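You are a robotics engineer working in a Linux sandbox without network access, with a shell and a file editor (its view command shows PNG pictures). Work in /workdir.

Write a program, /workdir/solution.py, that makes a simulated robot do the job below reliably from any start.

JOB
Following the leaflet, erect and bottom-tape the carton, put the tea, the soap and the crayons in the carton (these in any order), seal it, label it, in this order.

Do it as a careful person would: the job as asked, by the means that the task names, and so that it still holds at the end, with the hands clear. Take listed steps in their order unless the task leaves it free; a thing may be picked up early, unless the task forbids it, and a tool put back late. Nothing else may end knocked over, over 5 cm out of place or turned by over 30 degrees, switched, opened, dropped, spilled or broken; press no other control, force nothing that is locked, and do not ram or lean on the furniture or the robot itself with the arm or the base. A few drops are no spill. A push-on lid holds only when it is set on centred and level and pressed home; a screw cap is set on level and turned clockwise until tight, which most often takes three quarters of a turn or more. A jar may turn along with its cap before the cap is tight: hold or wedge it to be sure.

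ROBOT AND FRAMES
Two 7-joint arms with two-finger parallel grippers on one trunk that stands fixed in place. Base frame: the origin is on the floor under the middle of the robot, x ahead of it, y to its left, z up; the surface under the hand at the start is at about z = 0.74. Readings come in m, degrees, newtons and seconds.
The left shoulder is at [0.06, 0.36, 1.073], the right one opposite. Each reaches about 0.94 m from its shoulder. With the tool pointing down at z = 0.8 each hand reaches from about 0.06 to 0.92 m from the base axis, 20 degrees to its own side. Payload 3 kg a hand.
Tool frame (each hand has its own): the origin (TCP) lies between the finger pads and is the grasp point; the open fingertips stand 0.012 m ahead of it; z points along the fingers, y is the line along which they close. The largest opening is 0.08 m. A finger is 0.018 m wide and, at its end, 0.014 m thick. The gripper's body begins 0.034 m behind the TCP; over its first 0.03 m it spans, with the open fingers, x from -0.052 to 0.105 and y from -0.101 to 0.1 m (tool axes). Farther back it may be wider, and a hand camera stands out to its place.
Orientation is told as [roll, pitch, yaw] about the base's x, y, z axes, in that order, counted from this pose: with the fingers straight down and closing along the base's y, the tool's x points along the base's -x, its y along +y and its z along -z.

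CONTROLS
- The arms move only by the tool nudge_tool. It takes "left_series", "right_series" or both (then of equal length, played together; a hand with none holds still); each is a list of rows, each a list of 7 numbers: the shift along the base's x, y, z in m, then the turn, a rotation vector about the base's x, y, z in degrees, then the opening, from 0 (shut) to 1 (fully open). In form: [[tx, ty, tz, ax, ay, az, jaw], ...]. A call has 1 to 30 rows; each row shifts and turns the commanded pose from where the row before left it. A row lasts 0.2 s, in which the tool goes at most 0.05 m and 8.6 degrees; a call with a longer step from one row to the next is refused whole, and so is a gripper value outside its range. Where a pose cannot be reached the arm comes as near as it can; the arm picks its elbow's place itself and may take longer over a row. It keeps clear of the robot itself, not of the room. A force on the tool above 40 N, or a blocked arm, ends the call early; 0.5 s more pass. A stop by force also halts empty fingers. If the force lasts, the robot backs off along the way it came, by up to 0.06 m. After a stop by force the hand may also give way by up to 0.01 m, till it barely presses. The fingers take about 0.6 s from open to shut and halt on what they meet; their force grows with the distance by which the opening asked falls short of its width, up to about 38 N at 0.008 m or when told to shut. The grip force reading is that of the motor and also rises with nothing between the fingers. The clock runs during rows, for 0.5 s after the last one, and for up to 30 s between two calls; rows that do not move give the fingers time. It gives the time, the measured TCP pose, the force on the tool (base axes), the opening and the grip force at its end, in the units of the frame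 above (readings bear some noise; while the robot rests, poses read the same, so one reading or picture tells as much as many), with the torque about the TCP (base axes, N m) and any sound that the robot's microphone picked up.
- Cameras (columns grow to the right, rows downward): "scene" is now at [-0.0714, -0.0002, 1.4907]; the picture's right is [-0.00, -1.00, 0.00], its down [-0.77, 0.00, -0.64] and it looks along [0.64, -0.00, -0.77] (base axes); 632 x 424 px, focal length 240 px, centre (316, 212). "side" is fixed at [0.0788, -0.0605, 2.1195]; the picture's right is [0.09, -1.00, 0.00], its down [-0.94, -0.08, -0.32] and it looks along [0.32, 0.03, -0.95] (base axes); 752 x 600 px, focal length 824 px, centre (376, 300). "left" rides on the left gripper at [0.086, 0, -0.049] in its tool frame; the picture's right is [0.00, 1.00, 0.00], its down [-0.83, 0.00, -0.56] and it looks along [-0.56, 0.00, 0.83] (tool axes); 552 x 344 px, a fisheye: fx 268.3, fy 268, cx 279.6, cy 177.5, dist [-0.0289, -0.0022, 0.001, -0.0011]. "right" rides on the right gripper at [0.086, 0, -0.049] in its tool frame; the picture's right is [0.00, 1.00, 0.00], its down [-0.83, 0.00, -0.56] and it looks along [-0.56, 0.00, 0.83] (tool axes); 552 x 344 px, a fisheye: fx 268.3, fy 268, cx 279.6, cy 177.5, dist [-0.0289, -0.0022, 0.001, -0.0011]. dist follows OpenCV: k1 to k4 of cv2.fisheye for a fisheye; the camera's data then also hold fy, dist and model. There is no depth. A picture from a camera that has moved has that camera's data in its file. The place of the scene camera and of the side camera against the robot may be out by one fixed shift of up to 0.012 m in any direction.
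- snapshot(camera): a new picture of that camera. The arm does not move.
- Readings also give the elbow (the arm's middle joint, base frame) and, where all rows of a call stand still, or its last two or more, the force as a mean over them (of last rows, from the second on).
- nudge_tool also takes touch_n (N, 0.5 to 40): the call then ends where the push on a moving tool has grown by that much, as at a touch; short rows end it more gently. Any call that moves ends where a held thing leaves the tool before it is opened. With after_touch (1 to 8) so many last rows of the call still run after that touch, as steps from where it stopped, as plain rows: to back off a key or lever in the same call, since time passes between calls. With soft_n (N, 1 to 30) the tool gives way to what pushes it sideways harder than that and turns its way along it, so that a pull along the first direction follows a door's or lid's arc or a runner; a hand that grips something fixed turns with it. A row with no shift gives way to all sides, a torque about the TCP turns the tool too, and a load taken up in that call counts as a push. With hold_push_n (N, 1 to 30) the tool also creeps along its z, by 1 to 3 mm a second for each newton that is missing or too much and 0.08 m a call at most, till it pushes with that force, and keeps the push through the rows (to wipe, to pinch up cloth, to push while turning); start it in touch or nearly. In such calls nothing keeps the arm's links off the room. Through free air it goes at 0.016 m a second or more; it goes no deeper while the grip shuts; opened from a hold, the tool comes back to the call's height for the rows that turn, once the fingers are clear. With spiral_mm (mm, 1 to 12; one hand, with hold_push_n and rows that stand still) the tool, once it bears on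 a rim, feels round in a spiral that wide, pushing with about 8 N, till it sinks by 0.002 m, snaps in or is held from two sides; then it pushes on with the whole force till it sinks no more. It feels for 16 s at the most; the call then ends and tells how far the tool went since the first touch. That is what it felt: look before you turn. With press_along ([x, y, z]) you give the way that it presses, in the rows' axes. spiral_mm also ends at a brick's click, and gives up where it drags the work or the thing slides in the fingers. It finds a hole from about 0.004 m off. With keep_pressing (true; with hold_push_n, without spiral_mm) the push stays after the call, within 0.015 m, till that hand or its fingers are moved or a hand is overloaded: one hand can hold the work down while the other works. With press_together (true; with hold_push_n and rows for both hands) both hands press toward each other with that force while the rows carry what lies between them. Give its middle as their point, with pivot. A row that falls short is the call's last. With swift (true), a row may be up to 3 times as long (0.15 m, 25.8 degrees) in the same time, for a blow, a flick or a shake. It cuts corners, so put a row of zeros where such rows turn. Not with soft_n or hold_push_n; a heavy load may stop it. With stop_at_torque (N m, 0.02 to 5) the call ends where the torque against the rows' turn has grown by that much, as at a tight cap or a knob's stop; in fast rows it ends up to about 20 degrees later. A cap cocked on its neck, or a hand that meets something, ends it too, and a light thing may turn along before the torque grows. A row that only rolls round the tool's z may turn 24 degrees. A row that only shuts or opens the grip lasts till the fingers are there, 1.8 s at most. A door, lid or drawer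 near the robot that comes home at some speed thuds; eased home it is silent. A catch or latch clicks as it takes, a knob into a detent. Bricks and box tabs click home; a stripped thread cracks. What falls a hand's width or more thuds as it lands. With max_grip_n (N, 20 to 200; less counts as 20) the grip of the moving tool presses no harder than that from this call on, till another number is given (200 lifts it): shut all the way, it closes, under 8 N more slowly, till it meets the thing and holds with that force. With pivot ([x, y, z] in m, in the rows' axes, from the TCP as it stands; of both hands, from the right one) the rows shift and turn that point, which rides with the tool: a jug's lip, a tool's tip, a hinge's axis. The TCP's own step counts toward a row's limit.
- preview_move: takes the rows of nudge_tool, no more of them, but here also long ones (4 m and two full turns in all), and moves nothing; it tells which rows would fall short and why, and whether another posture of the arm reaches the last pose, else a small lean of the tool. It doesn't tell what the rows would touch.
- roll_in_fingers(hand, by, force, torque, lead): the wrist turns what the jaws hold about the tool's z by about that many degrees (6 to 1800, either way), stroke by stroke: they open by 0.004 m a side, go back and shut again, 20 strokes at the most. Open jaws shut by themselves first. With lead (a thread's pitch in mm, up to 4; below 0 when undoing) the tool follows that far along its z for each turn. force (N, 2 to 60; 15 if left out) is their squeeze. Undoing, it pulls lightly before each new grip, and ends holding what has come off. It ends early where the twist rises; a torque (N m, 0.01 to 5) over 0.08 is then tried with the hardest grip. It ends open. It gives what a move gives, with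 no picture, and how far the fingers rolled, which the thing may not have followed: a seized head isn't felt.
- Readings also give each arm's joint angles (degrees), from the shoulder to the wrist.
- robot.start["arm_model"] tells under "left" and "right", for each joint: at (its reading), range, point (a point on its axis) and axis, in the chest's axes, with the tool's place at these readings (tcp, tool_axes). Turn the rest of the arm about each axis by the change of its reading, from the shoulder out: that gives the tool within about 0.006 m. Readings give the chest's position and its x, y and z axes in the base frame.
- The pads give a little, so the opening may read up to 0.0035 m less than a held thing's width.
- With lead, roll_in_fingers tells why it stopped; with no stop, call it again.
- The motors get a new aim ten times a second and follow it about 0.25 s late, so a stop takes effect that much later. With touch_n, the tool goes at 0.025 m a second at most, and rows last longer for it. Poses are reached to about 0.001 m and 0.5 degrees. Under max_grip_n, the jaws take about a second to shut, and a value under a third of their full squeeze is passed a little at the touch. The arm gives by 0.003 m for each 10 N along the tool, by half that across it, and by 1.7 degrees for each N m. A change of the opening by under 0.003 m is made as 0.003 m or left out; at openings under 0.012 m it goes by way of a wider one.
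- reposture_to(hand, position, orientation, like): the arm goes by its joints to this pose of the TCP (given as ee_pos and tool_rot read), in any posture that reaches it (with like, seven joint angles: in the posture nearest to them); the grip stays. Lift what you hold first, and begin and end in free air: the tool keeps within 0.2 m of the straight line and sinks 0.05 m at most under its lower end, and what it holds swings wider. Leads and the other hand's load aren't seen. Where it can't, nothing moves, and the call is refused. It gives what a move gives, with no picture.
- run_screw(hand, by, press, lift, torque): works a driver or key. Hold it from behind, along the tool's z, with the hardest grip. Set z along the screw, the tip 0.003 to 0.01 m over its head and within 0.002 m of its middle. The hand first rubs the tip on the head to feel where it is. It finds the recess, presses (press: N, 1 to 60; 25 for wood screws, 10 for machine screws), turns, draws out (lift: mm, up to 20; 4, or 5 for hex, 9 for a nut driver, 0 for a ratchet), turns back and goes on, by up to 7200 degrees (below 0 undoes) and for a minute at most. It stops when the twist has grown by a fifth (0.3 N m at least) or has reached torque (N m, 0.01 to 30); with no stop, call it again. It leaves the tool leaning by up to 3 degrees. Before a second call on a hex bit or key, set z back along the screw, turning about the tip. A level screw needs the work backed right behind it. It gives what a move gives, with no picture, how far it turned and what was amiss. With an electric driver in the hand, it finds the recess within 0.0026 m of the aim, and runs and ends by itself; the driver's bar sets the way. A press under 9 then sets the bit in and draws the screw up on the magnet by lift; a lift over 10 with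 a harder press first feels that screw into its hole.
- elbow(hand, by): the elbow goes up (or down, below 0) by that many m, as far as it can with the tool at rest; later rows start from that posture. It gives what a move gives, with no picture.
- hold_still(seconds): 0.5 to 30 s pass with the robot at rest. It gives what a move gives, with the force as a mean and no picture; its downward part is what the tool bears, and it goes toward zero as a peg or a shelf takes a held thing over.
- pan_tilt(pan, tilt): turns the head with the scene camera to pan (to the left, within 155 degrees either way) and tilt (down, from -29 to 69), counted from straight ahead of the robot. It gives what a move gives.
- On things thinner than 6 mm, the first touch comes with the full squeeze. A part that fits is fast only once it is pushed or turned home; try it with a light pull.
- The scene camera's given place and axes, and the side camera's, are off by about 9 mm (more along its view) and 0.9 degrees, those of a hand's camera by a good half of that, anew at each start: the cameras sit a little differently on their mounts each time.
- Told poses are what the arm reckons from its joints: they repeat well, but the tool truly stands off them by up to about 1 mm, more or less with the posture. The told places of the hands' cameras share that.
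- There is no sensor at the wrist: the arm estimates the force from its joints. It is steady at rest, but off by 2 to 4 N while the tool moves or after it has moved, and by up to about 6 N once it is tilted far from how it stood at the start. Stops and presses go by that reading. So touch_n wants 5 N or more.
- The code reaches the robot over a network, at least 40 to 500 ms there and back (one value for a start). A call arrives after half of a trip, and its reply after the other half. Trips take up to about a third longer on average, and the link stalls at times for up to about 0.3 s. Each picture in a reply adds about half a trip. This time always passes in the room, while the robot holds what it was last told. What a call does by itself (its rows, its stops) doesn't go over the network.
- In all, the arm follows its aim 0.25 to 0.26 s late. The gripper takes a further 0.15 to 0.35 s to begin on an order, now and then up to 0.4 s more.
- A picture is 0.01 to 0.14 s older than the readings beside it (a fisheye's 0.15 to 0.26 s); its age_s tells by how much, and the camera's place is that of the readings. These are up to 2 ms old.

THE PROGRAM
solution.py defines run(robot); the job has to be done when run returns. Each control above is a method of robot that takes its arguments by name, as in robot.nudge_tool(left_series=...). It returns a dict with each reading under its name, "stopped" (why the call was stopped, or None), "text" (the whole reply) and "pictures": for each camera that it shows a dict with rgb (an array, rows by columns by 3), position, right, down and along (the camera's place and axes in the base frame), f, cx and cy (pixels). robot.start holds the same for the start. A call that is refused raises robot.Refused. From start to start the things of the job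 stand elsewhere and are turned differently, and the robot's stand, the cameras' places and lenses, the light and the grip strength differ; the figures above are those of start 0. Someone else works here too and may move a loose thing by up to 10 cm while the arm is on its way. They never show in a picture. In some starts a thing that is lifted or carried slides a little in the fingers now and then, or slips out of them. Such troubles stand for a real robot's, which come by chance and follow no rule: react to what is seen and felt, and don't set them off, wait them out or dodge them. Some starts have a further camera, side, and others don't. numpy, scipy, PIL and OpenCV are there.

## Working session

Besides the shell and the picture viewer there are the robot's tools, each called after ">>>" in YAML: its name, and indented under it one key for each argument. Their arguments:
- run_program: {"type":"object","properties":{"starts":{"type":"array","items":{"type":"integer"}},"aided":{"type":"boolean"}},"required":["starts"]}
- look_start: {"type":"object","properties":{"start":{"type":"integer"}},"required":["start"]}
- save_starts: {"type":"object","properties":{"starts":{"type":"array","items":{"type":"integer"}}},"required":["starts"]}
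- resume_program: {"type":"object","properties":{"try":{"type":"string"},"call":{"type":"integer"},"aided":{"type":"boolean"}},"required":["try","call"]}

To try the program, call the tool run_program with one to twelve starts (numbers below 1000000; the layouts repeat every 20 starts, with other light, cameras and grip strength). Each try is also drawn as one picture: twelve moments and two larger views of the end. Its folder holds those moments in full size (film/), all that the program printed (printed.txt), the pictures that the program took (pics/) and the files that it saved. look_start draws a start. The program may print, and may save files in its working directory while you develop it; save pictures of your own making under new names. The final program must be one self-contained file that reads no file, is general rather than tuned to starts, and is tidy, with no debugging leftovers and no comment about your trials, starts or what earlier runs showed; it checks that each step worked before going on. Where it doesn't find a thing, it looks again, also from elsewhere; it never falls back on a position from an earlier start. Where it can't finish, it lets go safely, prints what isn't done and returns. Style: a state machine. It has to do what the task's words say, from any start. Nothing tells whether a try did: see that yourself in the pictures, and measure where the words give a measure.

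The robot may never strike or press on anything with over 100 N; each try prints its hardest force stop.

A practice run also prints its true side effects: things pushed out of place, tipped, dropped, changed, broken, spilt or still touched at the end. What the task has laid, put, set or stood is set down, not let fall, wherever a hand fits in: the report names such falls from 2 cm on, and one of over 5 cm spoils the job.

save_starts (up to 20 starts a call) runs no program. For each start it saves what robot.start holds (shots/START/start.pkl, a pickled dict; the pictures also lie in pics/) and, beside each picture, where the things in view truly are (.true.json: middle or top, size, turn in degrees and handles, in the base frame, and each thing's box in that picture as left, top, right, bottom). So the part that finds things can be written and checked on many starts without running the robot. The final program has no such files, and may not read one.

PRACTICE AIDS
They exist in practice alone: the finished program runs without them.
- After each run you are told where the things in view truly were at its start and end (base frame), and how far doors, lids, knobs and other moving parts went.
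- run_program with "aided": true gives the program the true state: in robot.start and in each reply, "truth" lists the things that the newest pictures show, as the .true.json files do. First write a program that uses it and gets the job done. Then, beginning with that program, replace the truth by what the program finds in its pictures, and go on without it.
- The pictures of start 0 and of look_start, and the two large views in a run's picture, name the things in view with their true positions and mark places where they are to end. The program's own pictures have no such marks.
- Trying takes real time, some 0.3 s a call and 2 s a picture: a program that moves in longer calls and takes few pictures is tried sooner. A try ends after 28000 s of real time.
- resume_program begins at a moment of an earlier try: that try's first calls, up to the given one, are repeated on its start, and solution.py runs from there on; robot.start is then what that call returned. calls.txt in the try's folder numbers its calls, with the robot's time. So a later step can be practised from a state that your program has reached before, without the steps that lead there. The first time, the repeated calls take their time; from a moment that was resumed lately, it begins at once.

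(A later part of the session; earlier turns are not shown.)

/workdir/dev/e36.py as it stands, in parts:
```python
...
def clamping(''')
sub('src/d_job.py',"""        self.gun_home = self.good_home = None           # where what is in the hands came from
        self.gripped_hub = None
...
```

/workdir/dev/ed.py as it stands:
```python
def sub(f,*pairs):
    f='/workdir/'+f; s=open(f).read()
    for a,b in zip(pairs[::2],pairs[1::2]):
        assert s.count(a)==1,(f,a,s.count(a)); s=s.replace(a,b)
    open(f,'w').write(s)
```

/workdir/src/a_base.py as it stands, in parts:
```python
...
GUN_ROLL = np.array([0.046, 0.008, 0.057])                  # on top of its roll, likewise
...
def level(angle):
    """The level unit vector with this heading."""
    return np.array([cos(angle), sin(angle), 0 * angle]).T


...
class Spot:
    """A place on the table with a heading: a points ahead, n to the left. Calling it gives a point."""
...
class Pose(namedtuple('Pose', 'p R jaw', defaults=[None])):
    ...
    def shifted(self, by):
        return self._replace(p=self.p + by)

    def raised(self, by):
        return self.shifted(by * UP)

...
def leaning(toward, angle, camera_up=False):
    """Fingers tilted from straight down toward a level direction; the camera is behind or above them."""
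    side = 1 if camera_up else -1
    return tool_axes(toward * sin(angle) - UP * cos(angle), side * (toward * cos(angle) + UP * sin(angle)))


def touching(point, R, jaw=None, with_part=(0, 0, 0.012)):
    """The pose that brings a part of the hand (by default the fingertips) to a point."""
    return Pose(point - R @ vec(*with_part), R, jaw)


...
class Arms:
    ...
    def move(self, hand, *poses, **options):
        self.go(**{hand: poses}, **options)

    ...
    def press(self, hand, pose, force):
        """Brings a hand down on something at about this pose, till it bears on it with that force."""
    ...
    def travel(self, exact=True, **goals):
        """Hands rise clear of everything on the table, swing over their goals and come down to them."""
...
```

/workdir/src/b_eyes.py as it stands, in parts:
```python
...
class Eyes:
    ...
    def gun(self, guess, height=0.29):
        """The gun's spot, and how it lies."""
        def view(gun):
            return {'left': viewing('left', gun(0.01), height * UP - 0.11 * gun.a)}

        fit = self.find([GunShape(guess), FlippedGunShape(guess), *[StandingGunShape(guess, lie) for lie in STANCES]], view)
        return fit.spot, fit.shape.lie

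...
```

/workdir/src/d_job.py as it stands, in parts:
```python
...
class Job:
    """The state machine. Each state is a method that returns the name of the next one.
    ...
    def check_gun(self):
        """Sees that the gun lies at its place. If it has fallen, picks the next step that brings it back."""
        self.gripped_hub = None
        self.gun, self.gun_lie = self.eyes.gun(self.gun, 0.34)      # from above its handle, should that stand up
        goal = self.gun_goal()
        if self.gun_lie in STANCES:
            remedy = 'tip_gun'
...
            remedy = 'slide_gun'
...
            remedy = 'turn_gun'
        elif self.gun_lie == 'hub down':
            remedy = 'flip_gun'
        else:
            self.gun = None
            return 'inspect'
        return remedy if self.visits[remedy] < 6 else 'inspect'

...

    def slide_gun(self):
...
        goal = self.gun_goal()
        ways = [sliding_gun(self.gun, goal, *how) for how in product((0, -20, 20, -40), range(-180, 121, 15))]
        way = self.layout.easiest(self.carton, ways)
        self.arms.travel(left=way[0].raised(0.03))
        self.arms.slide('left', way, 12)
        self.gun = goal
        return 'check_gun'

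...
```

```bash
cd /workdir; Q=1 bash L 096_start121 0 2000 | grep -v 'snapshots\|withdraw' | cut -c1-100 | head -70
```

```text
/workdir/runs/096_start121
== check_gun @446
   see gun  486 413 4.4 hub down err 1.9 0.5 0.4 (-0.17, 0.59, 2276, False) (0.66, 0.78, 5198, True)
== slide_gun @450
451 slide_gun+4 t902 L F-1,-1,-1 w79.9 q-6,-15,0,133,0,78,-1 
452 slide_gun+4 repos t907 L F-2,0,0 w79.9 q-6,-12,-1,132,0,59,-187 R F-2,0,-1 w79.6 q28,-36,0,161,4
453 slide_gun+4 t909 L F0,0,0 w39.8 q-6,13,-1,142,0,24,-188 
454 slide_gun+5 t910 L F-1,-1,0 w39.8 q-6,17,-1,141,0,21,-188 
455 slide_gun+5 t911 L F-1,-1,7 w40.3 q-6,18,0,141,0,20,-188 
456 slide_gun+5 t912 L F-2,-1,10 w40.3 q-6,18,0,141,0,20,-188 
457 slide_gun+5 t914 L F0,-1,2 w40.0 q-7,22,0,132,0,24,-187 stopped in row 5 (left hand): the force 
!! slide_gun: stopped in row 5 (left hand): the force on the tool passed its limit at 40 N (the read
== recover @457
== check_gun @464
   see gun  522 413 3.6 hub down err -1.0 -0.7 -0.4 (-0.38, 0.18, -580, False) (0.84, 0.77, 5374, Tr
== turn_gun @468
469 lead_gun+3 t937 L F-2,0,0 w79.9 q-6,-15,0,133,0,78,-1 
470 lead_gun+3 repos t938 L F1,-1,1 w79.9 q-9,-26,0,145,0,60,-6 R F0,1,0 w79.6 q1,-20,0,123,11,91,0 
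471 lead_gun+3 t940 L F-1,-1,1 w44.0 q-9,10,0,155,0,13,-6 
472 grip_handle+1 t942 L F0,0,2 w44.0 q-9,18,0,154,0,7,-6 
473 grip_handle+2 t944 L F-1,0,2 w22.0 q-9,18,0,154,0,7,-6 
474 lead_gun+5 t947 L F-2,0,0 w22.0 q-5,21,-1,148,2,11,0 
475 lead_gun+6 t948 L F-2,0,-1 w44.0 q-5,21,-1,148,3,10,0 
== check_gun @475
   see gun  561 411 10 hub down err 2.5 -0.2 -0.1 (-0.41, 0.08, -1438, False) (0.74, 0.77, 5310, Tru
== flip_gun @480
481 flip_gun+6 t958 L F-2,0,-1 w79.9 q-3,-3,-2,120,0,79,3 
482 flip_gun+6 repos t964 L F0,1,1 w79.9 q-7,-32,0,150,0,61,-177 R F-1,0,-2 w79.6 q1,-20,0,123,11,91
483 flip_gun+6 t966 L F-1,0,2 w44.0 q-5,7,-1,161,0,11,-177 
484 grip_handle+1 t968 L F-2,0,2 w44.0 q-6,16,0,159,0,4,-177 
485 grip_handle+2 t969 L F-2,-1,2 w22.0 q-6,16,0,159,0,4,-177 
486 flip_gun+8 t976 L F-1,0,-5 w22.0 q-42,3,30,138,-24,0,-158 
487 flip_gun+8 t978 L F0,1,-5 w22.0 q-37,15,27,118,-31,8,-154 
488 flip_gun+9 t985 L F0,1,-4 w22.0 q2,17,-9,120,10,3,-6 
489 flip_gun+9 t992 L F-1,0,1 w22.0 q32,11,-29,159,42,6,-28 
490 flip_gun+9 t993 L F0,0,0 w22.0 q24,19,-21,155,49,9,-34 
491 flip_gun+10 t994 L F-2,-1,1 w44.0 q25,19,-21,155,48,9,-33 
== check_gun @491
   see gun  561 447 10 hub up err -1.8 1.5 0.2 (0.85, 0.69, 6972, True) (0.73, 0.79, 4831, False) (0
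== slide_gun @496
497 slide_gun+4 t1006 L F0,0,0 w79.9 q-3,-2,-2,119,0,79,2 
498 slide_gun+4 repos t1012 L F0,0,0 w79.9 q-4,1,-5,117,0,61,-176 R F0,-1,-2 w79.6 q1,-20,0,123,11,9
499 slide_gun+4 t1013 L F-1,1,0 w39.8 q-10,22,0,126,0,31,-175 
500 slide_gun+5 t1015 L F-1,1,2 w39.8 q-10,25,0,125,0,28,-175 
501 slide_gun+5 t1016 L F0,0,1 w39.8 q-10,27,0,125,0,27,-175 
502 slide_gun+5 t1017 L F-1,0,4 w39.8 q-10,27,0,125,0,27,-175 
503 slide_gun+5 t1018 L F-4,0,11 w40.0 q-10,27,0,125,0,27,-175 
504 slide_gun+5 t1020 L F3,2,8 w40.0 q-8,18,1,141,-1,19,-171 
505 slide_gun+5 t1021 L F0,-1,0 w39.8 q-9,9,2,142,0,27,-172 
== check_gun @505
   see gun  487 404 10 hub up err -0.7 0.4 0.0 (0.82, 0.66, 6704, True) (0.2, 0.23, 359, False) (0.3
== inspect @510
   see carton  391 -64 0.1 87 90 90 90 90  err 0.2 -0.1 0.1 -0.8 0.0 0.0 -0.3 -0.3 (0.88, 0.5, 47382
== check_tape @517
   share <genexpr> tape 1.0
   share <genexpr> tape 0.274
== turn_over @521
!! stopped at turn_over
real 150 cpu 16
```

```bash
cd /workdir; python3 - <<'E'
import sys; sys.path.insert(0,'dev')
from ed import sub
sub('src/d_job.py', "elif np.linalg.norm(self.gun(*GUN_ROLL) - goal(*GUN_ROLL)) > 0.06:", "elif (abs(self.gun(*GUN_ROLL) - goal(*GUN_ROLL))[:2] > (0.13, 0.06)).any():",
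"""    def slide_gun(self):
""", """    def slide_gun(self):
        \"\"\"Slides the gun under the fingertips to where the hand has room on its handle.\"\"\"
""")
E
./B resume=95_123@601 stop=tape
```

```text
(no output)
```

>>> resume_program:
  try: "095_start123"
  call: 601
  aided: true

```text
start 123: the program ran to its end; ended at 1309 s after 105 calls; force stops 1, the hardest at 40 N; side effects: return gun is still touched; picture: runs/097_start123/film.png
truly, at the start (base frame, m): tea middle [0.534, -0.035, 0.77], turned 101.0 degrees; carton inside top [0.445, 0.25, 0.813], turned -90.0 degrees; soap middle [0.355, -0.08, 0.757], turned -178.0 degrees; crayons middle [0.459, -0.301, 0.754], turned 99.0 degrees; return waybill middle [0.565, -0.19, 0.815], turned -90.0 degrees; label feeder middle [0.591, -0.19, 0.777], turned -90.0 degrees; carton left top flap middle [0.572, 0.28, 0.748], turned to 0.0 degrees (shut 90.0, open 0.0); carton left wall middle [0.49, 0.28, 0.748], turned to 2.0 degrees (shut 90.0, open 0.0); red tape gun middle [0.534, 0.504, 0.769], turned 10.0 degrees; carton front top flap middle [0.576, 0.25, 0.742], turned to 0.0 degrees (shut 90.0, open 0.0); carton left bottom flap middle [0.407, 0.28, 0.748], turned to 0.0 degrees (shut 90.0, open 0.0); carton front bottom flap middle [0.404, 0.25, 0.742], turned to 0.0 degrees (shut 90.0, open 0.0); carton back top flap middle [0.576, 0.11, 0.751], turned to 0.0 degrees (shut 90.0, open 0.0); carton back wall middle [0.49, 0.11, 0.751], turned to 178.0 degrees (shut 90.0, open 0.0); leaflet middle [0.869, 0.18, 0.873], turned -90.0 degrees; carton right top flap middle [0.572, 0.08, 0.744], turned to -0.0 degrees (shut 90.0, open 0.0)
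truly, at the end (base frame, m): carton middle [0.51, 0.189, 0.792], turned -15.0 degrees; tea middle [0.445, 0.135, 0.777], turned -105.0 degrees; carton inside top [0.492, 0.12, 0.748], turned -15.0 degrees; soap middle [0.535, 0.111, 0.764], turned 75.0 degrees; crayons middle [0.536, 0.11, 0.795], turned 75.0 degrees; return waybill middle [0.565, -0.19, 0.815], turned -90.0 degrees; red tape gun middle [0.445, 0.235, 1.141], turned -21.0 degrees; carton back top flap middle [0.484, 0.072, 0.869], turned to 42.4 degrees (shut 90.0, open 0.0); carton left top flap middle [0.43, 0.137, 0.84], turned to 88.2 degrees (shut 90.0, open 0.0); carton front top flap middle [0.504, 0.165, 0.869], turned to 43.1 degrees (shut 90.0, open 0.0); carton back wall middle [0.478, 0.049, 0.792], turned to 92.2 degrees (shut 90.0, open 0.0); carton right top flap middle [0.558, 0.101, 0.84], turned to 88.2 degrees (shut 90.0, open 0.0); carton left wall middle [0.396, 0.145, 0.792], turned to 87.8 degrees (shut 90.0, open 0.0); carton back bottom flap middle [0.487, 0.083, 0.742], turned to 90.0 degrees (shut 90.0, open 0.0); carton left bottom flap middle [0.43, 0.137, 0.745], turned to 89.7 degrees (shut 90.0, open 0.0); carton right bottom flap middle [0.558, 0.101, 0.745], turned to 89.7 degrees (shut 90.0, open 0.0)
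truly, parts that move: carton left top flap turns from 90 (shut) to 0 (open) degrees: 0 at the start, -1.3 to 109.5 on the way, 88.2 at the end; carton left wall turns from 90 (shut) to 0 (open) degrees: 2 at the start, 2 to 135 on the way, 87.8 at the end; carton front top flap turns from 90 (shut) to 0 (open) degrees: 0 at the start, -115.7 to 91 on the way, 43.1 at the end; carton left bottom flap turns from 90 (shut) to 0 (open) degrees: 0 at the start, 0 to 115.3 on the way, 89.7 at the end; carton front bottom flap turns from 90 (shut) to 0 (open) degrees: 0 at the start, -78.2 to 91.1 on the way, 90 at the end; carton back top flap turns from 90 (shut) to 0 (open) degrees: 0 at the start, -115.7 to 90.3 on the way, 42.4 at the end; carton back wall turns from 90 (shut) to 0 (open) degrees: 178 at the start, 45 to 178 on the way, 92.2 at the end; carton right top flap turns from 90 (shut) to 0 (open) degrees: -0 at the start, -0 to 108.6 on the way, 88.2 at the end
slide_gun: stopped in row 4 (left hand): the force on the tool passed its limit at 40 N (the readings are from after the stop); the commanded pose is now the measured one
stopped at tape
```

```bash
cd /workdir; bash L 097_start123 0 2000 | grep '==\|!!\|see ' | cut -c1-100 | head -40
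```

```text
== check_gun @601
   see gun  600 363 -14 hub down err 3.6 -0.4 0.0 (0.0, 0.0, 0, False) (0.67, 0.6, 3997, True) (0.27
== slide_gun @609
!! slide_gun: stopped in row 4 (left hand): the force on the tool passed its limit at 40 N (the read
== recover @616
== check_gun @622
   see gun  591 386 -11 hub down err 2.8 1.2 0.2 (-0.42, 0.11, -1476, False) (0.64, 0.73, 5018, True
== slide_gun @626
== check_gun @635
   see gun  555 513 -7.2 hub down err 1.9 1.0 0.8 (-0.49, 0.09, -1613, False) (0.69, 0.69, 5069, Tru
== turn_gun @640
== check_gun @647
   see gun  561 506 10 hub down err 2.8 1.4 0.0 (-0.16, 0.56, 2133, False) (0.65, 0.78, 5302, True) 
== flip_gun @652
== check_gun @663
   see gun  558 543 10 hub up err -0.8 2.2 -0.2 (0.81, 0.7, 7047, True) (0.44, 0.07, -214, False) (0
== turn_gun @668
== check_gun @675
   see gun  534 507 10 hub up err -0.4 1.9 -0.2 (0.85, 0.72, 7490, True) (0.19, 0.23, 321, False) (0
== inspect @680
   see carton  494 120 -15 92 88 88 44 43  err 0.4 1.1 0.0 0.0 -0.2 -0.2 1.4 0.6 (0.93, 0.58, 50690,
== take_gun @687
   see gun  534 508 10 hub up err -0.4 2.5 -0.1 (0.87, 0.71, 9392, True) (0.19, 0.23, 454, False) (0
== tape @706
!! stopped at tape
```

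```bash
cd /workdir; cat > dev/x30.py <<'E'

def _test(self):
    A=Spot(0.59,0.39,0); B=Spot(0.55,0.52,0)
    for name,left,jaw,force,step in (('base',0.008,0.5,12,0.02),('mirror',-0.008,0.0,12,0.02),('slow',0.008,0.5,12,0.007),('light',0.0,0.0,7,0.01)):
        for i in range(4):
            self.gun,lie=self.eyes.gun(self.gun,0.3)
            goal=B if self.gun.y<0.455 else A; goal=Spot(goal.x,goal.y,self.gun.heading)
            way=[touching(s(0.046,left,0.057),leaning(level(-170),0),jaw) for s in (self.gun,goal)]
            a=self.arms; a.travel(left=way[0].raised(0.03))
            try:
                a.press('left',way[0],force); a.move('left',way[1].shifted(a.aim['left'].p-way[0].p),step=step); r='ok'; self.gun=goal
            except Trouble as e: r=str(e)[:90]
            log('##',name,lie,r); a.move('left',a.aim['left'].raised(0.05))
Job.check_gun=_test
E
./B resume=95_123@601 extra=dev/x30.py
```

```text
(no output)
```

>>> resume_program:
  try: "095_start123"
  call: 601
  aided: true

```text
start 123: the program ran to its end; ended at 1549 s after 233 calls; force stops 4, the hardest at 40 N; side effects: none; picture: runs/098_start123/film.png
truly, at the start (base frame, m): tea middle [0.534, -0.035, 0.77], turned 101.0 degrees; carton inside top [0.445, 0.25, 0.813], turned -90.0 degrees; soap middle [0.355, -0.08, 0.757], turned -178.0 degrees; crayons middle [0.459, -0.301, 0.754], turned 99.0 degrees; return waybill middle [0.565, -0.19, 0.815], turned -90.0 degrees; label feeder middle [0.591, -0.19, 0.777], turned -90.0 degrees; carton left top flap middle [0.572, 0.28, 0.748], turned to 0.0 degrees (shut 90.0, open 0.0); carton left wall middle [0.49, 0.28, 0.748], turned to 2.0 degrees (shut 90.0, open 0.0); red tape gun middle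 [0.534, 0.504, 0.769], turned 10.0 degrees; carton front top flap middle [0.576, 0.25, 0.742], turned to 0.0 degrees (shut 90.0, open 0.0); carton left bottom flap middle [0.407, 0.28, 0.748], turned to 0.0 degrees (shut 90.0, open 0.0); carton front bottom flap middle [0.404, 0.25, 0.742], turned to 0.0 degrees (shut 90.0, open 0.0); carton back top flap middle [0.576, 0.11, 0.751], turned to 0.0 degrees (shut 90.0, open 0.0); carton back wall middle [0.49, 0.11, 0.751], turned to 178.0 degrees (shut 90.0, open 0.0); leaflet middle [0.869, 0.18, 0.873], turned -90.0 degrees; carton right top flap middle [0.572, 0.08, 0.744], turned to -0.0 degrees (shut 90.0, open 0.0)
truly, at the end (base frame, m): carton middle [0.51, 0.189, 0.792], turned -15.0 degrees; tea middle [0.445, 0.135, 0.777], turned -105.0 degrees; crayons middle [0.536, 0.11, 0.795], turned 75.0 degrees; return waybill middle [0.565, -0.19, 0.815], turned -90.0 degrees; red tape gun middle [0.583, 0.391, 0.767], turned 20.0 degrees; carton front top flap middle [0.504, 0.165, 0.869], turned to 43.1 degrees (shut 90.0, open 0.0); carton front bottom flap middle [0.501, 0.154, 0.742], turned to 90.0 degrees (shut 90.0, open 0.0); carton right top flap middle [0.558, 0.101, 0.84], turned to 88.2 degrees (shut 90.0, open 0.0); carton right bottom flap middle [0.558, 0.101, 0.745], turned to 89.7 degrees (shut 90.0, open 0.0); carton left top flap middle [0.43, 0.137, 0.84], turned to 88.2 degrees (shut 90.0, open 0.0); leaflet middle [0.892, 0.172, 0.873], turned -99.0 degrees; carton left wall middle [0.396, 0.145, 0.792], turned to 87.8 degrees (shut 90.0, open 0.0); carton back top flap middle [0.484, 0.072, 0.869], turned to 42.4 degrees (shut 90.0, open 0.0); carton back wall middle [0.478, 0.049, 0.792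], turned to 92.2 degrees (shut 90.0, open 0.0); label feeder middle [0.591, -0.19, 0.777], turned -90.0 degrees
truly, parts that move: carton left top flap turns from 90 (shut) to 0 (open) degrees: 0 at the start, 0 to 88.2 on the way, 88.2 at the end; carton left wall turns from 90 (shut) to 0 (open) degrees: 2 at the start, 2 to 87.8 on the way, 87.8 at the end; carton front top flap turns from 90 (shut) to 0 (open) degrees: 0 at the start, 0 to 43.1 on the way, 43.1 at the end; carton left bottom flap turns from 90 (shut) to 0 (open) degrees: 0 at the start, 0 to 0 on the way, 0 at the end; carton front bottom flap turns from 90 (shut) to 0 (open) degrees: 0 at the start, 0 to 90 on the way, 90 at the end; carton back top flap turns from 90 (shut) to 0 (open) degrees: 0 at the start, 0 to 42.4 on the way, 42.4 at the end; carton back wall turns from 90 (shut) to 0 (open) degrees: 178 at the start, 92.2 to 178 on the way, 92.2 at the end; carton right top flap turns from 90 (shut) to 0 (open) degrees: -0 at the start, -0 to 88.2 on the way, 88.2 at the end
Not done: tape the top, label the carton, put the tape gun back
```

```bash
cd /workdir; grep '##\|see ' runs/098_start123/log.txt | cut -c1-60
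```

```text
   see gun  600 363 -14 hub down ERR 4.4 -0.4 0.0 (-0.26, 0.
## base hub down stopped in row 5 (left hand): the force on 
   see gun  582 415 -12 hub down ERR 4.6 1.5 0.8 (-0.1, 0.07
## base hub down ok
   see gun  547 520 -11 hub down err 3.6 0.8 -0.2 (-0.12, 0.
## base hub down ok
   see gun  587 394 -11 hub down err 2.9 0.8 -0.4 (-0.11, 0.
## base hub down stopped in row 7 (left hand): the force on 
   see gun  560 472 -7.2 hub down ERR 4.4 0.8 -0.2 (0.08, 0.
## mirror hub down ok
   see gun  586 394 -7.2 hub down err 3.2 1.0 -0.2 (-0.12, 0
## mirror hub down ok
   see gun  548 519 -6.1 hub down ERR 4.3 1.2 -0.1 (-0.31, 0
## mirror hub down ok
   see gun  587 394 -6.1 hub down ERR 4.3 1.2 0.9 (-0.35, 0.
## mirror hub down stopped in row 6 (left hand): the force o
   see gun  564 464 -4.6 hub down err 3.1 1.0 0.4 (0.01, 0.0
## slow hub down ok
   see gun  588 393 -4.4 hub down err 3.7 1.3 -0.4 (-0.11, 0
## slow hub down ok
   see gun  546 516 0.2 hub down err 3.3 2.3 0.2 (-0.33, 0.1
## slow hub down ok
   see gun  587 393 -0.2 hub down err 3.0 1.5 -0.2 (-0.33, 0
## slow hub down ok
   see gun  547 516 3.8 hub down err 3.2 1.5 -0.2 (-0.13, 0.
## light hub down ok
   see gun  588 393 4.1 hub down err 3.2 2.8 0.1 (-0.52, 0.0
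## light hub down stopped in row 4 (left hand): the force on
   see gun  578 412 4.6 hub down err 3.1 1.6 0.6 (-0.24, 0.1
## light hub down ok
   see gun  548 501 20 hub down err 3.0 1.0 -0.4 (-0.09, 0.0
## light hub down ok
```

```bash
cd /workdir; python3 - <<'E'
import cv2, numpy as np, glob, os
out=[]
for d in sorted(glob.glob('runs/095_*'))+sorted(glob.glob('runs/087_*')):
    fs=sorted(glob.glob(d+'/film/*.png'))
    a,b=[cv2.imread(f,0) for f in (fs[0],fs[-1])]
    c=np.dstack([b,b,a])[50:290,150:490].copy(); c=cv2.resize(c,None,fx=0.85,fy=0.85); cv2.putText(c,d[-3:],(3,18),0,0.6,(0,255,255),2); out.append(c)
cv2.imwrite('/tmp/a.png',np.vstack([np.hstack(out[i:i+6]) for i in range(0,24,6)]))
E
```

```text
(no output)
```

View /tmp/a.png

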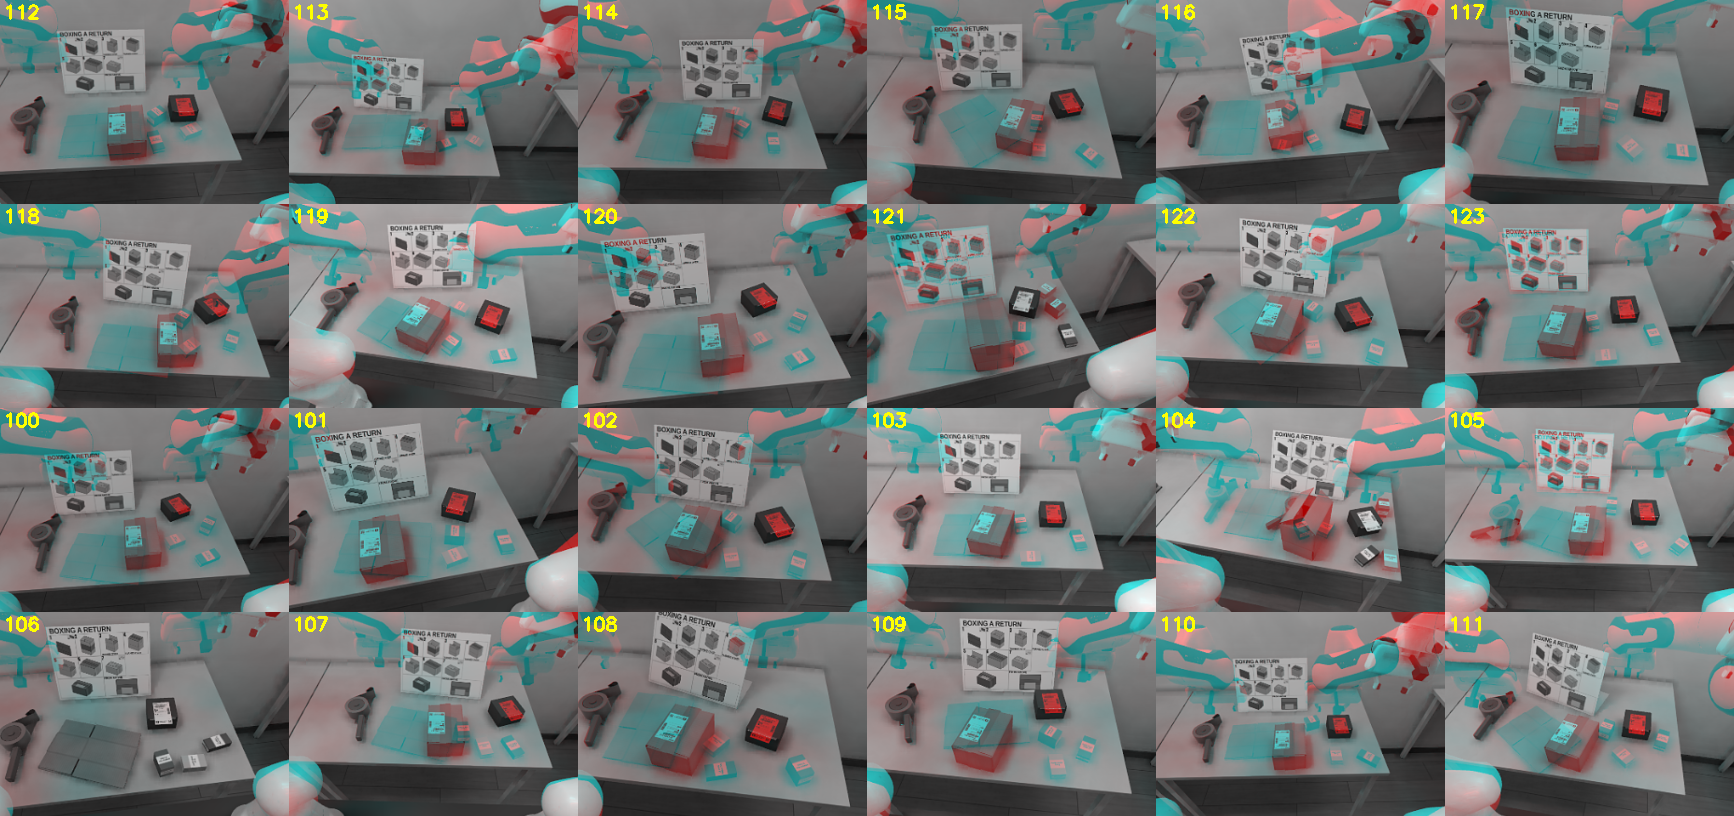

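```bash
cd /workdir && ./B final && wc -l solution.py && cp solution.py dev/solution_099.py && python -m pyflakes solution.py 2>&1 | head; diff dev/solution_095.py solution.py | head -300
```

```text
1969 solution.py
python3.13: No module named pyflakes
702c702
<     name, patch, patch_size, least_cover = 'label', (0.035, 0, 0.06), 0.06, 0.1
---
>     name, headings, patch, patch_size, least_cover = 'label', range(-75, 76, 15), (0.035, 0, 0.06), 0.06, 0.1
709a710,713
>     def plausible(self, values, pictures):
>         """From afar it looks the same from behind, but it offers its label toward the robot."""
>         return abs(wrap(values[2])) < 90
> 
854c858
<         """Looks the whole table over from other places."""
---
>         """Looks the whole table over from other places, with the hands that are open."""
856c860
<             pictures = self.look(**{h: poses[h] for h in HANDS if not self.arms.holds(h)})
---
>             pictures = self.look(**{h: poses[h] for h in HANDS if self.arms.aim[h].jaw > 0})
879c883
<     def carton(self, *guesses):
---
>     def carton(self, *guesses, busy=None):
884c888
<                     for h, side in SIDE.items() if not self.arms.holds(h)}
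---
>                     for h, side in SIDE.items() if h != busy}
1300a1305,1312
>     def flipping_place(self):
>         """Near the gun's own place, but not too near the shoulder, and with room for its nose to trail."""
>         def room(spot):
>             trail = sheet(spot.moved(0.1), 0.4, 0.14)
>             return min(0.03, self.table.margin(trail).min(), *[block.gap(trail) for block in self.fixed_blocks()])
> 
>         return max((Spot(max(self.gun.x, 0.56), self.gun.y + left, heading) for left in (0, 0.03, 0.06) for heading in (10, 0, 20)), key=room)
> 
1382c1394
<     MOST_VISITS = 9
---
>     MOST_VISITS = {'inspect': 200, 'check_gun': 60, 'recover': 20}      # to any other state: 9
1399c1411
<             if self.state not in ('inspect', 'check_gun') and self.visits[self.state] > self.MOST_VISITS:
---
>             if self.visits[self.state] > self.MOST_VISITS.get(self.state, 9):
1637c1649,1650
<         most, rest = (80, 38) if self.carton.end == 'bottom' else (115, 67)
---
>         room_below = min(block.gap(sheet(box, 0.2, 0.27, 0.068, 0.02)) for block in self.layout.fixed_blocks()) > 0
>         most, rest = (80, 38) if self.carton.end == 'bottom' else (115, 67) if room_below else (107, 61)
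1742c1755
<         if not self.eyes.carton(self.carton).box.near(box, 0.008, 3):
---
>         if not self.eyes.carton(self.carton, busy='left').box.near(box, 0.008, 3):
1802c1815
<         home, self.gripped_hub = self.layout.gun, None
---
>         self.gripped_hub = None
1803a1817
>         goal = self.gun_goal()
1806c1820
<         elif np.linalg.norm(self.gun(*GUN_ROLL) - home(*GUN_ROLL)) > 0.06:
---
>         elif (abs(self.gun(*GUN_ROLL) - goal(*GUN_ROLL))[:2] > (0.13, 0.06)).any():
1808c1822
<         elif not self.gun.near(home, 0.03, 8):
---
>         elif not self.gun.near(goal, 0.03, 8):
1815c1829,1832
<         return remedy if self.visits[remedy] < 4 else 'inspect'
---
>         return remedy if self.visits[remedy] < 6 else 'inspect'
> 
>     def gun_goal(self):
>         return self.layout.flipping_place() if self.gun_lie == 'hub down' else self.layout.gun
1832c1849,1851
<         ways = [sliding_gun(self.gun, self.layout.gun, *how) for how in product((0, -20, 20, -40), range(-180, 121, 15))]
---
>         """Slides the gun under the fingertips to where the hand has room on its handle."""
>         goal = self.gun_goal()
>         ways = [sliding_gun(self.gun, goal, *how) for how in product((0, -20, 20, -40), range(-180, 121, 15))]
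1836c1855
<         self.gun = self.layout.gun
---
>         self.gun = goal
1840c1859
<         gun, self.gun = self.gun, self.layout.gun
---
>         gun, self.gun = self.gun, self.gun_goal()
1846c1865
<         arms, nose, landing = self.arms, self.gun.moved(0.156, HANDLE_SIDE['hub down']), Spot(0.66, self.layout.gun.y, 0)
---
>         arms, nose = self.arms, self.gun.moved(0.156, HANDLE_SIDE['hub down'])
1849c1868
<         down = [raising_gun(landing.moved(angle / 1000), -facing, angle) for angle in (90, *range(56, -1, -8))]
---
>         down = [raising_gun(nose.moved(angle / 1000), -facing, angle) for angle in (90, *range(56, -1, -8))]
1853d1871
<         self.gun = landing.moved(-0.156, -HANDLE_SIDE['hub up'])
1900c1918,1919
<         box = self.carton.box
---
>         self.arms.park('left')
>         box, self.layout.label = self.carton.box, self.eyes.label(self.layout.label)
1902c1921
<         if box.near(goal, 0.015, 180) or self.visits['place_parcel'] > 2:
---
>         if box.near(goal, 0.015, 180) or self.visits['place_parcel'] > 3:
1908,1910c1927
<         arms, top = self.arms, FEEDER[2]
<         arms.park('left')
<         self.layout.label = label = self.eyes.label(self.layout.label)
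---
>         arms, label, top = self.arms, self.layout.label, FEEDER[2]
1925,1926c1942,1945
<         arms, lid = self.arms, RIM['top'] + CARD
<         label = label_place(self.carton.box)
---
>         seen = self.eyes.carton(self.carton, busy='right')
>         if not seen.box.near(self.carton.box, 0.005, 2):
>             self.carton = seen
>         arms, label, lid = self.arms, label_place(self.carton.box), RIM['top'] + CARD
```

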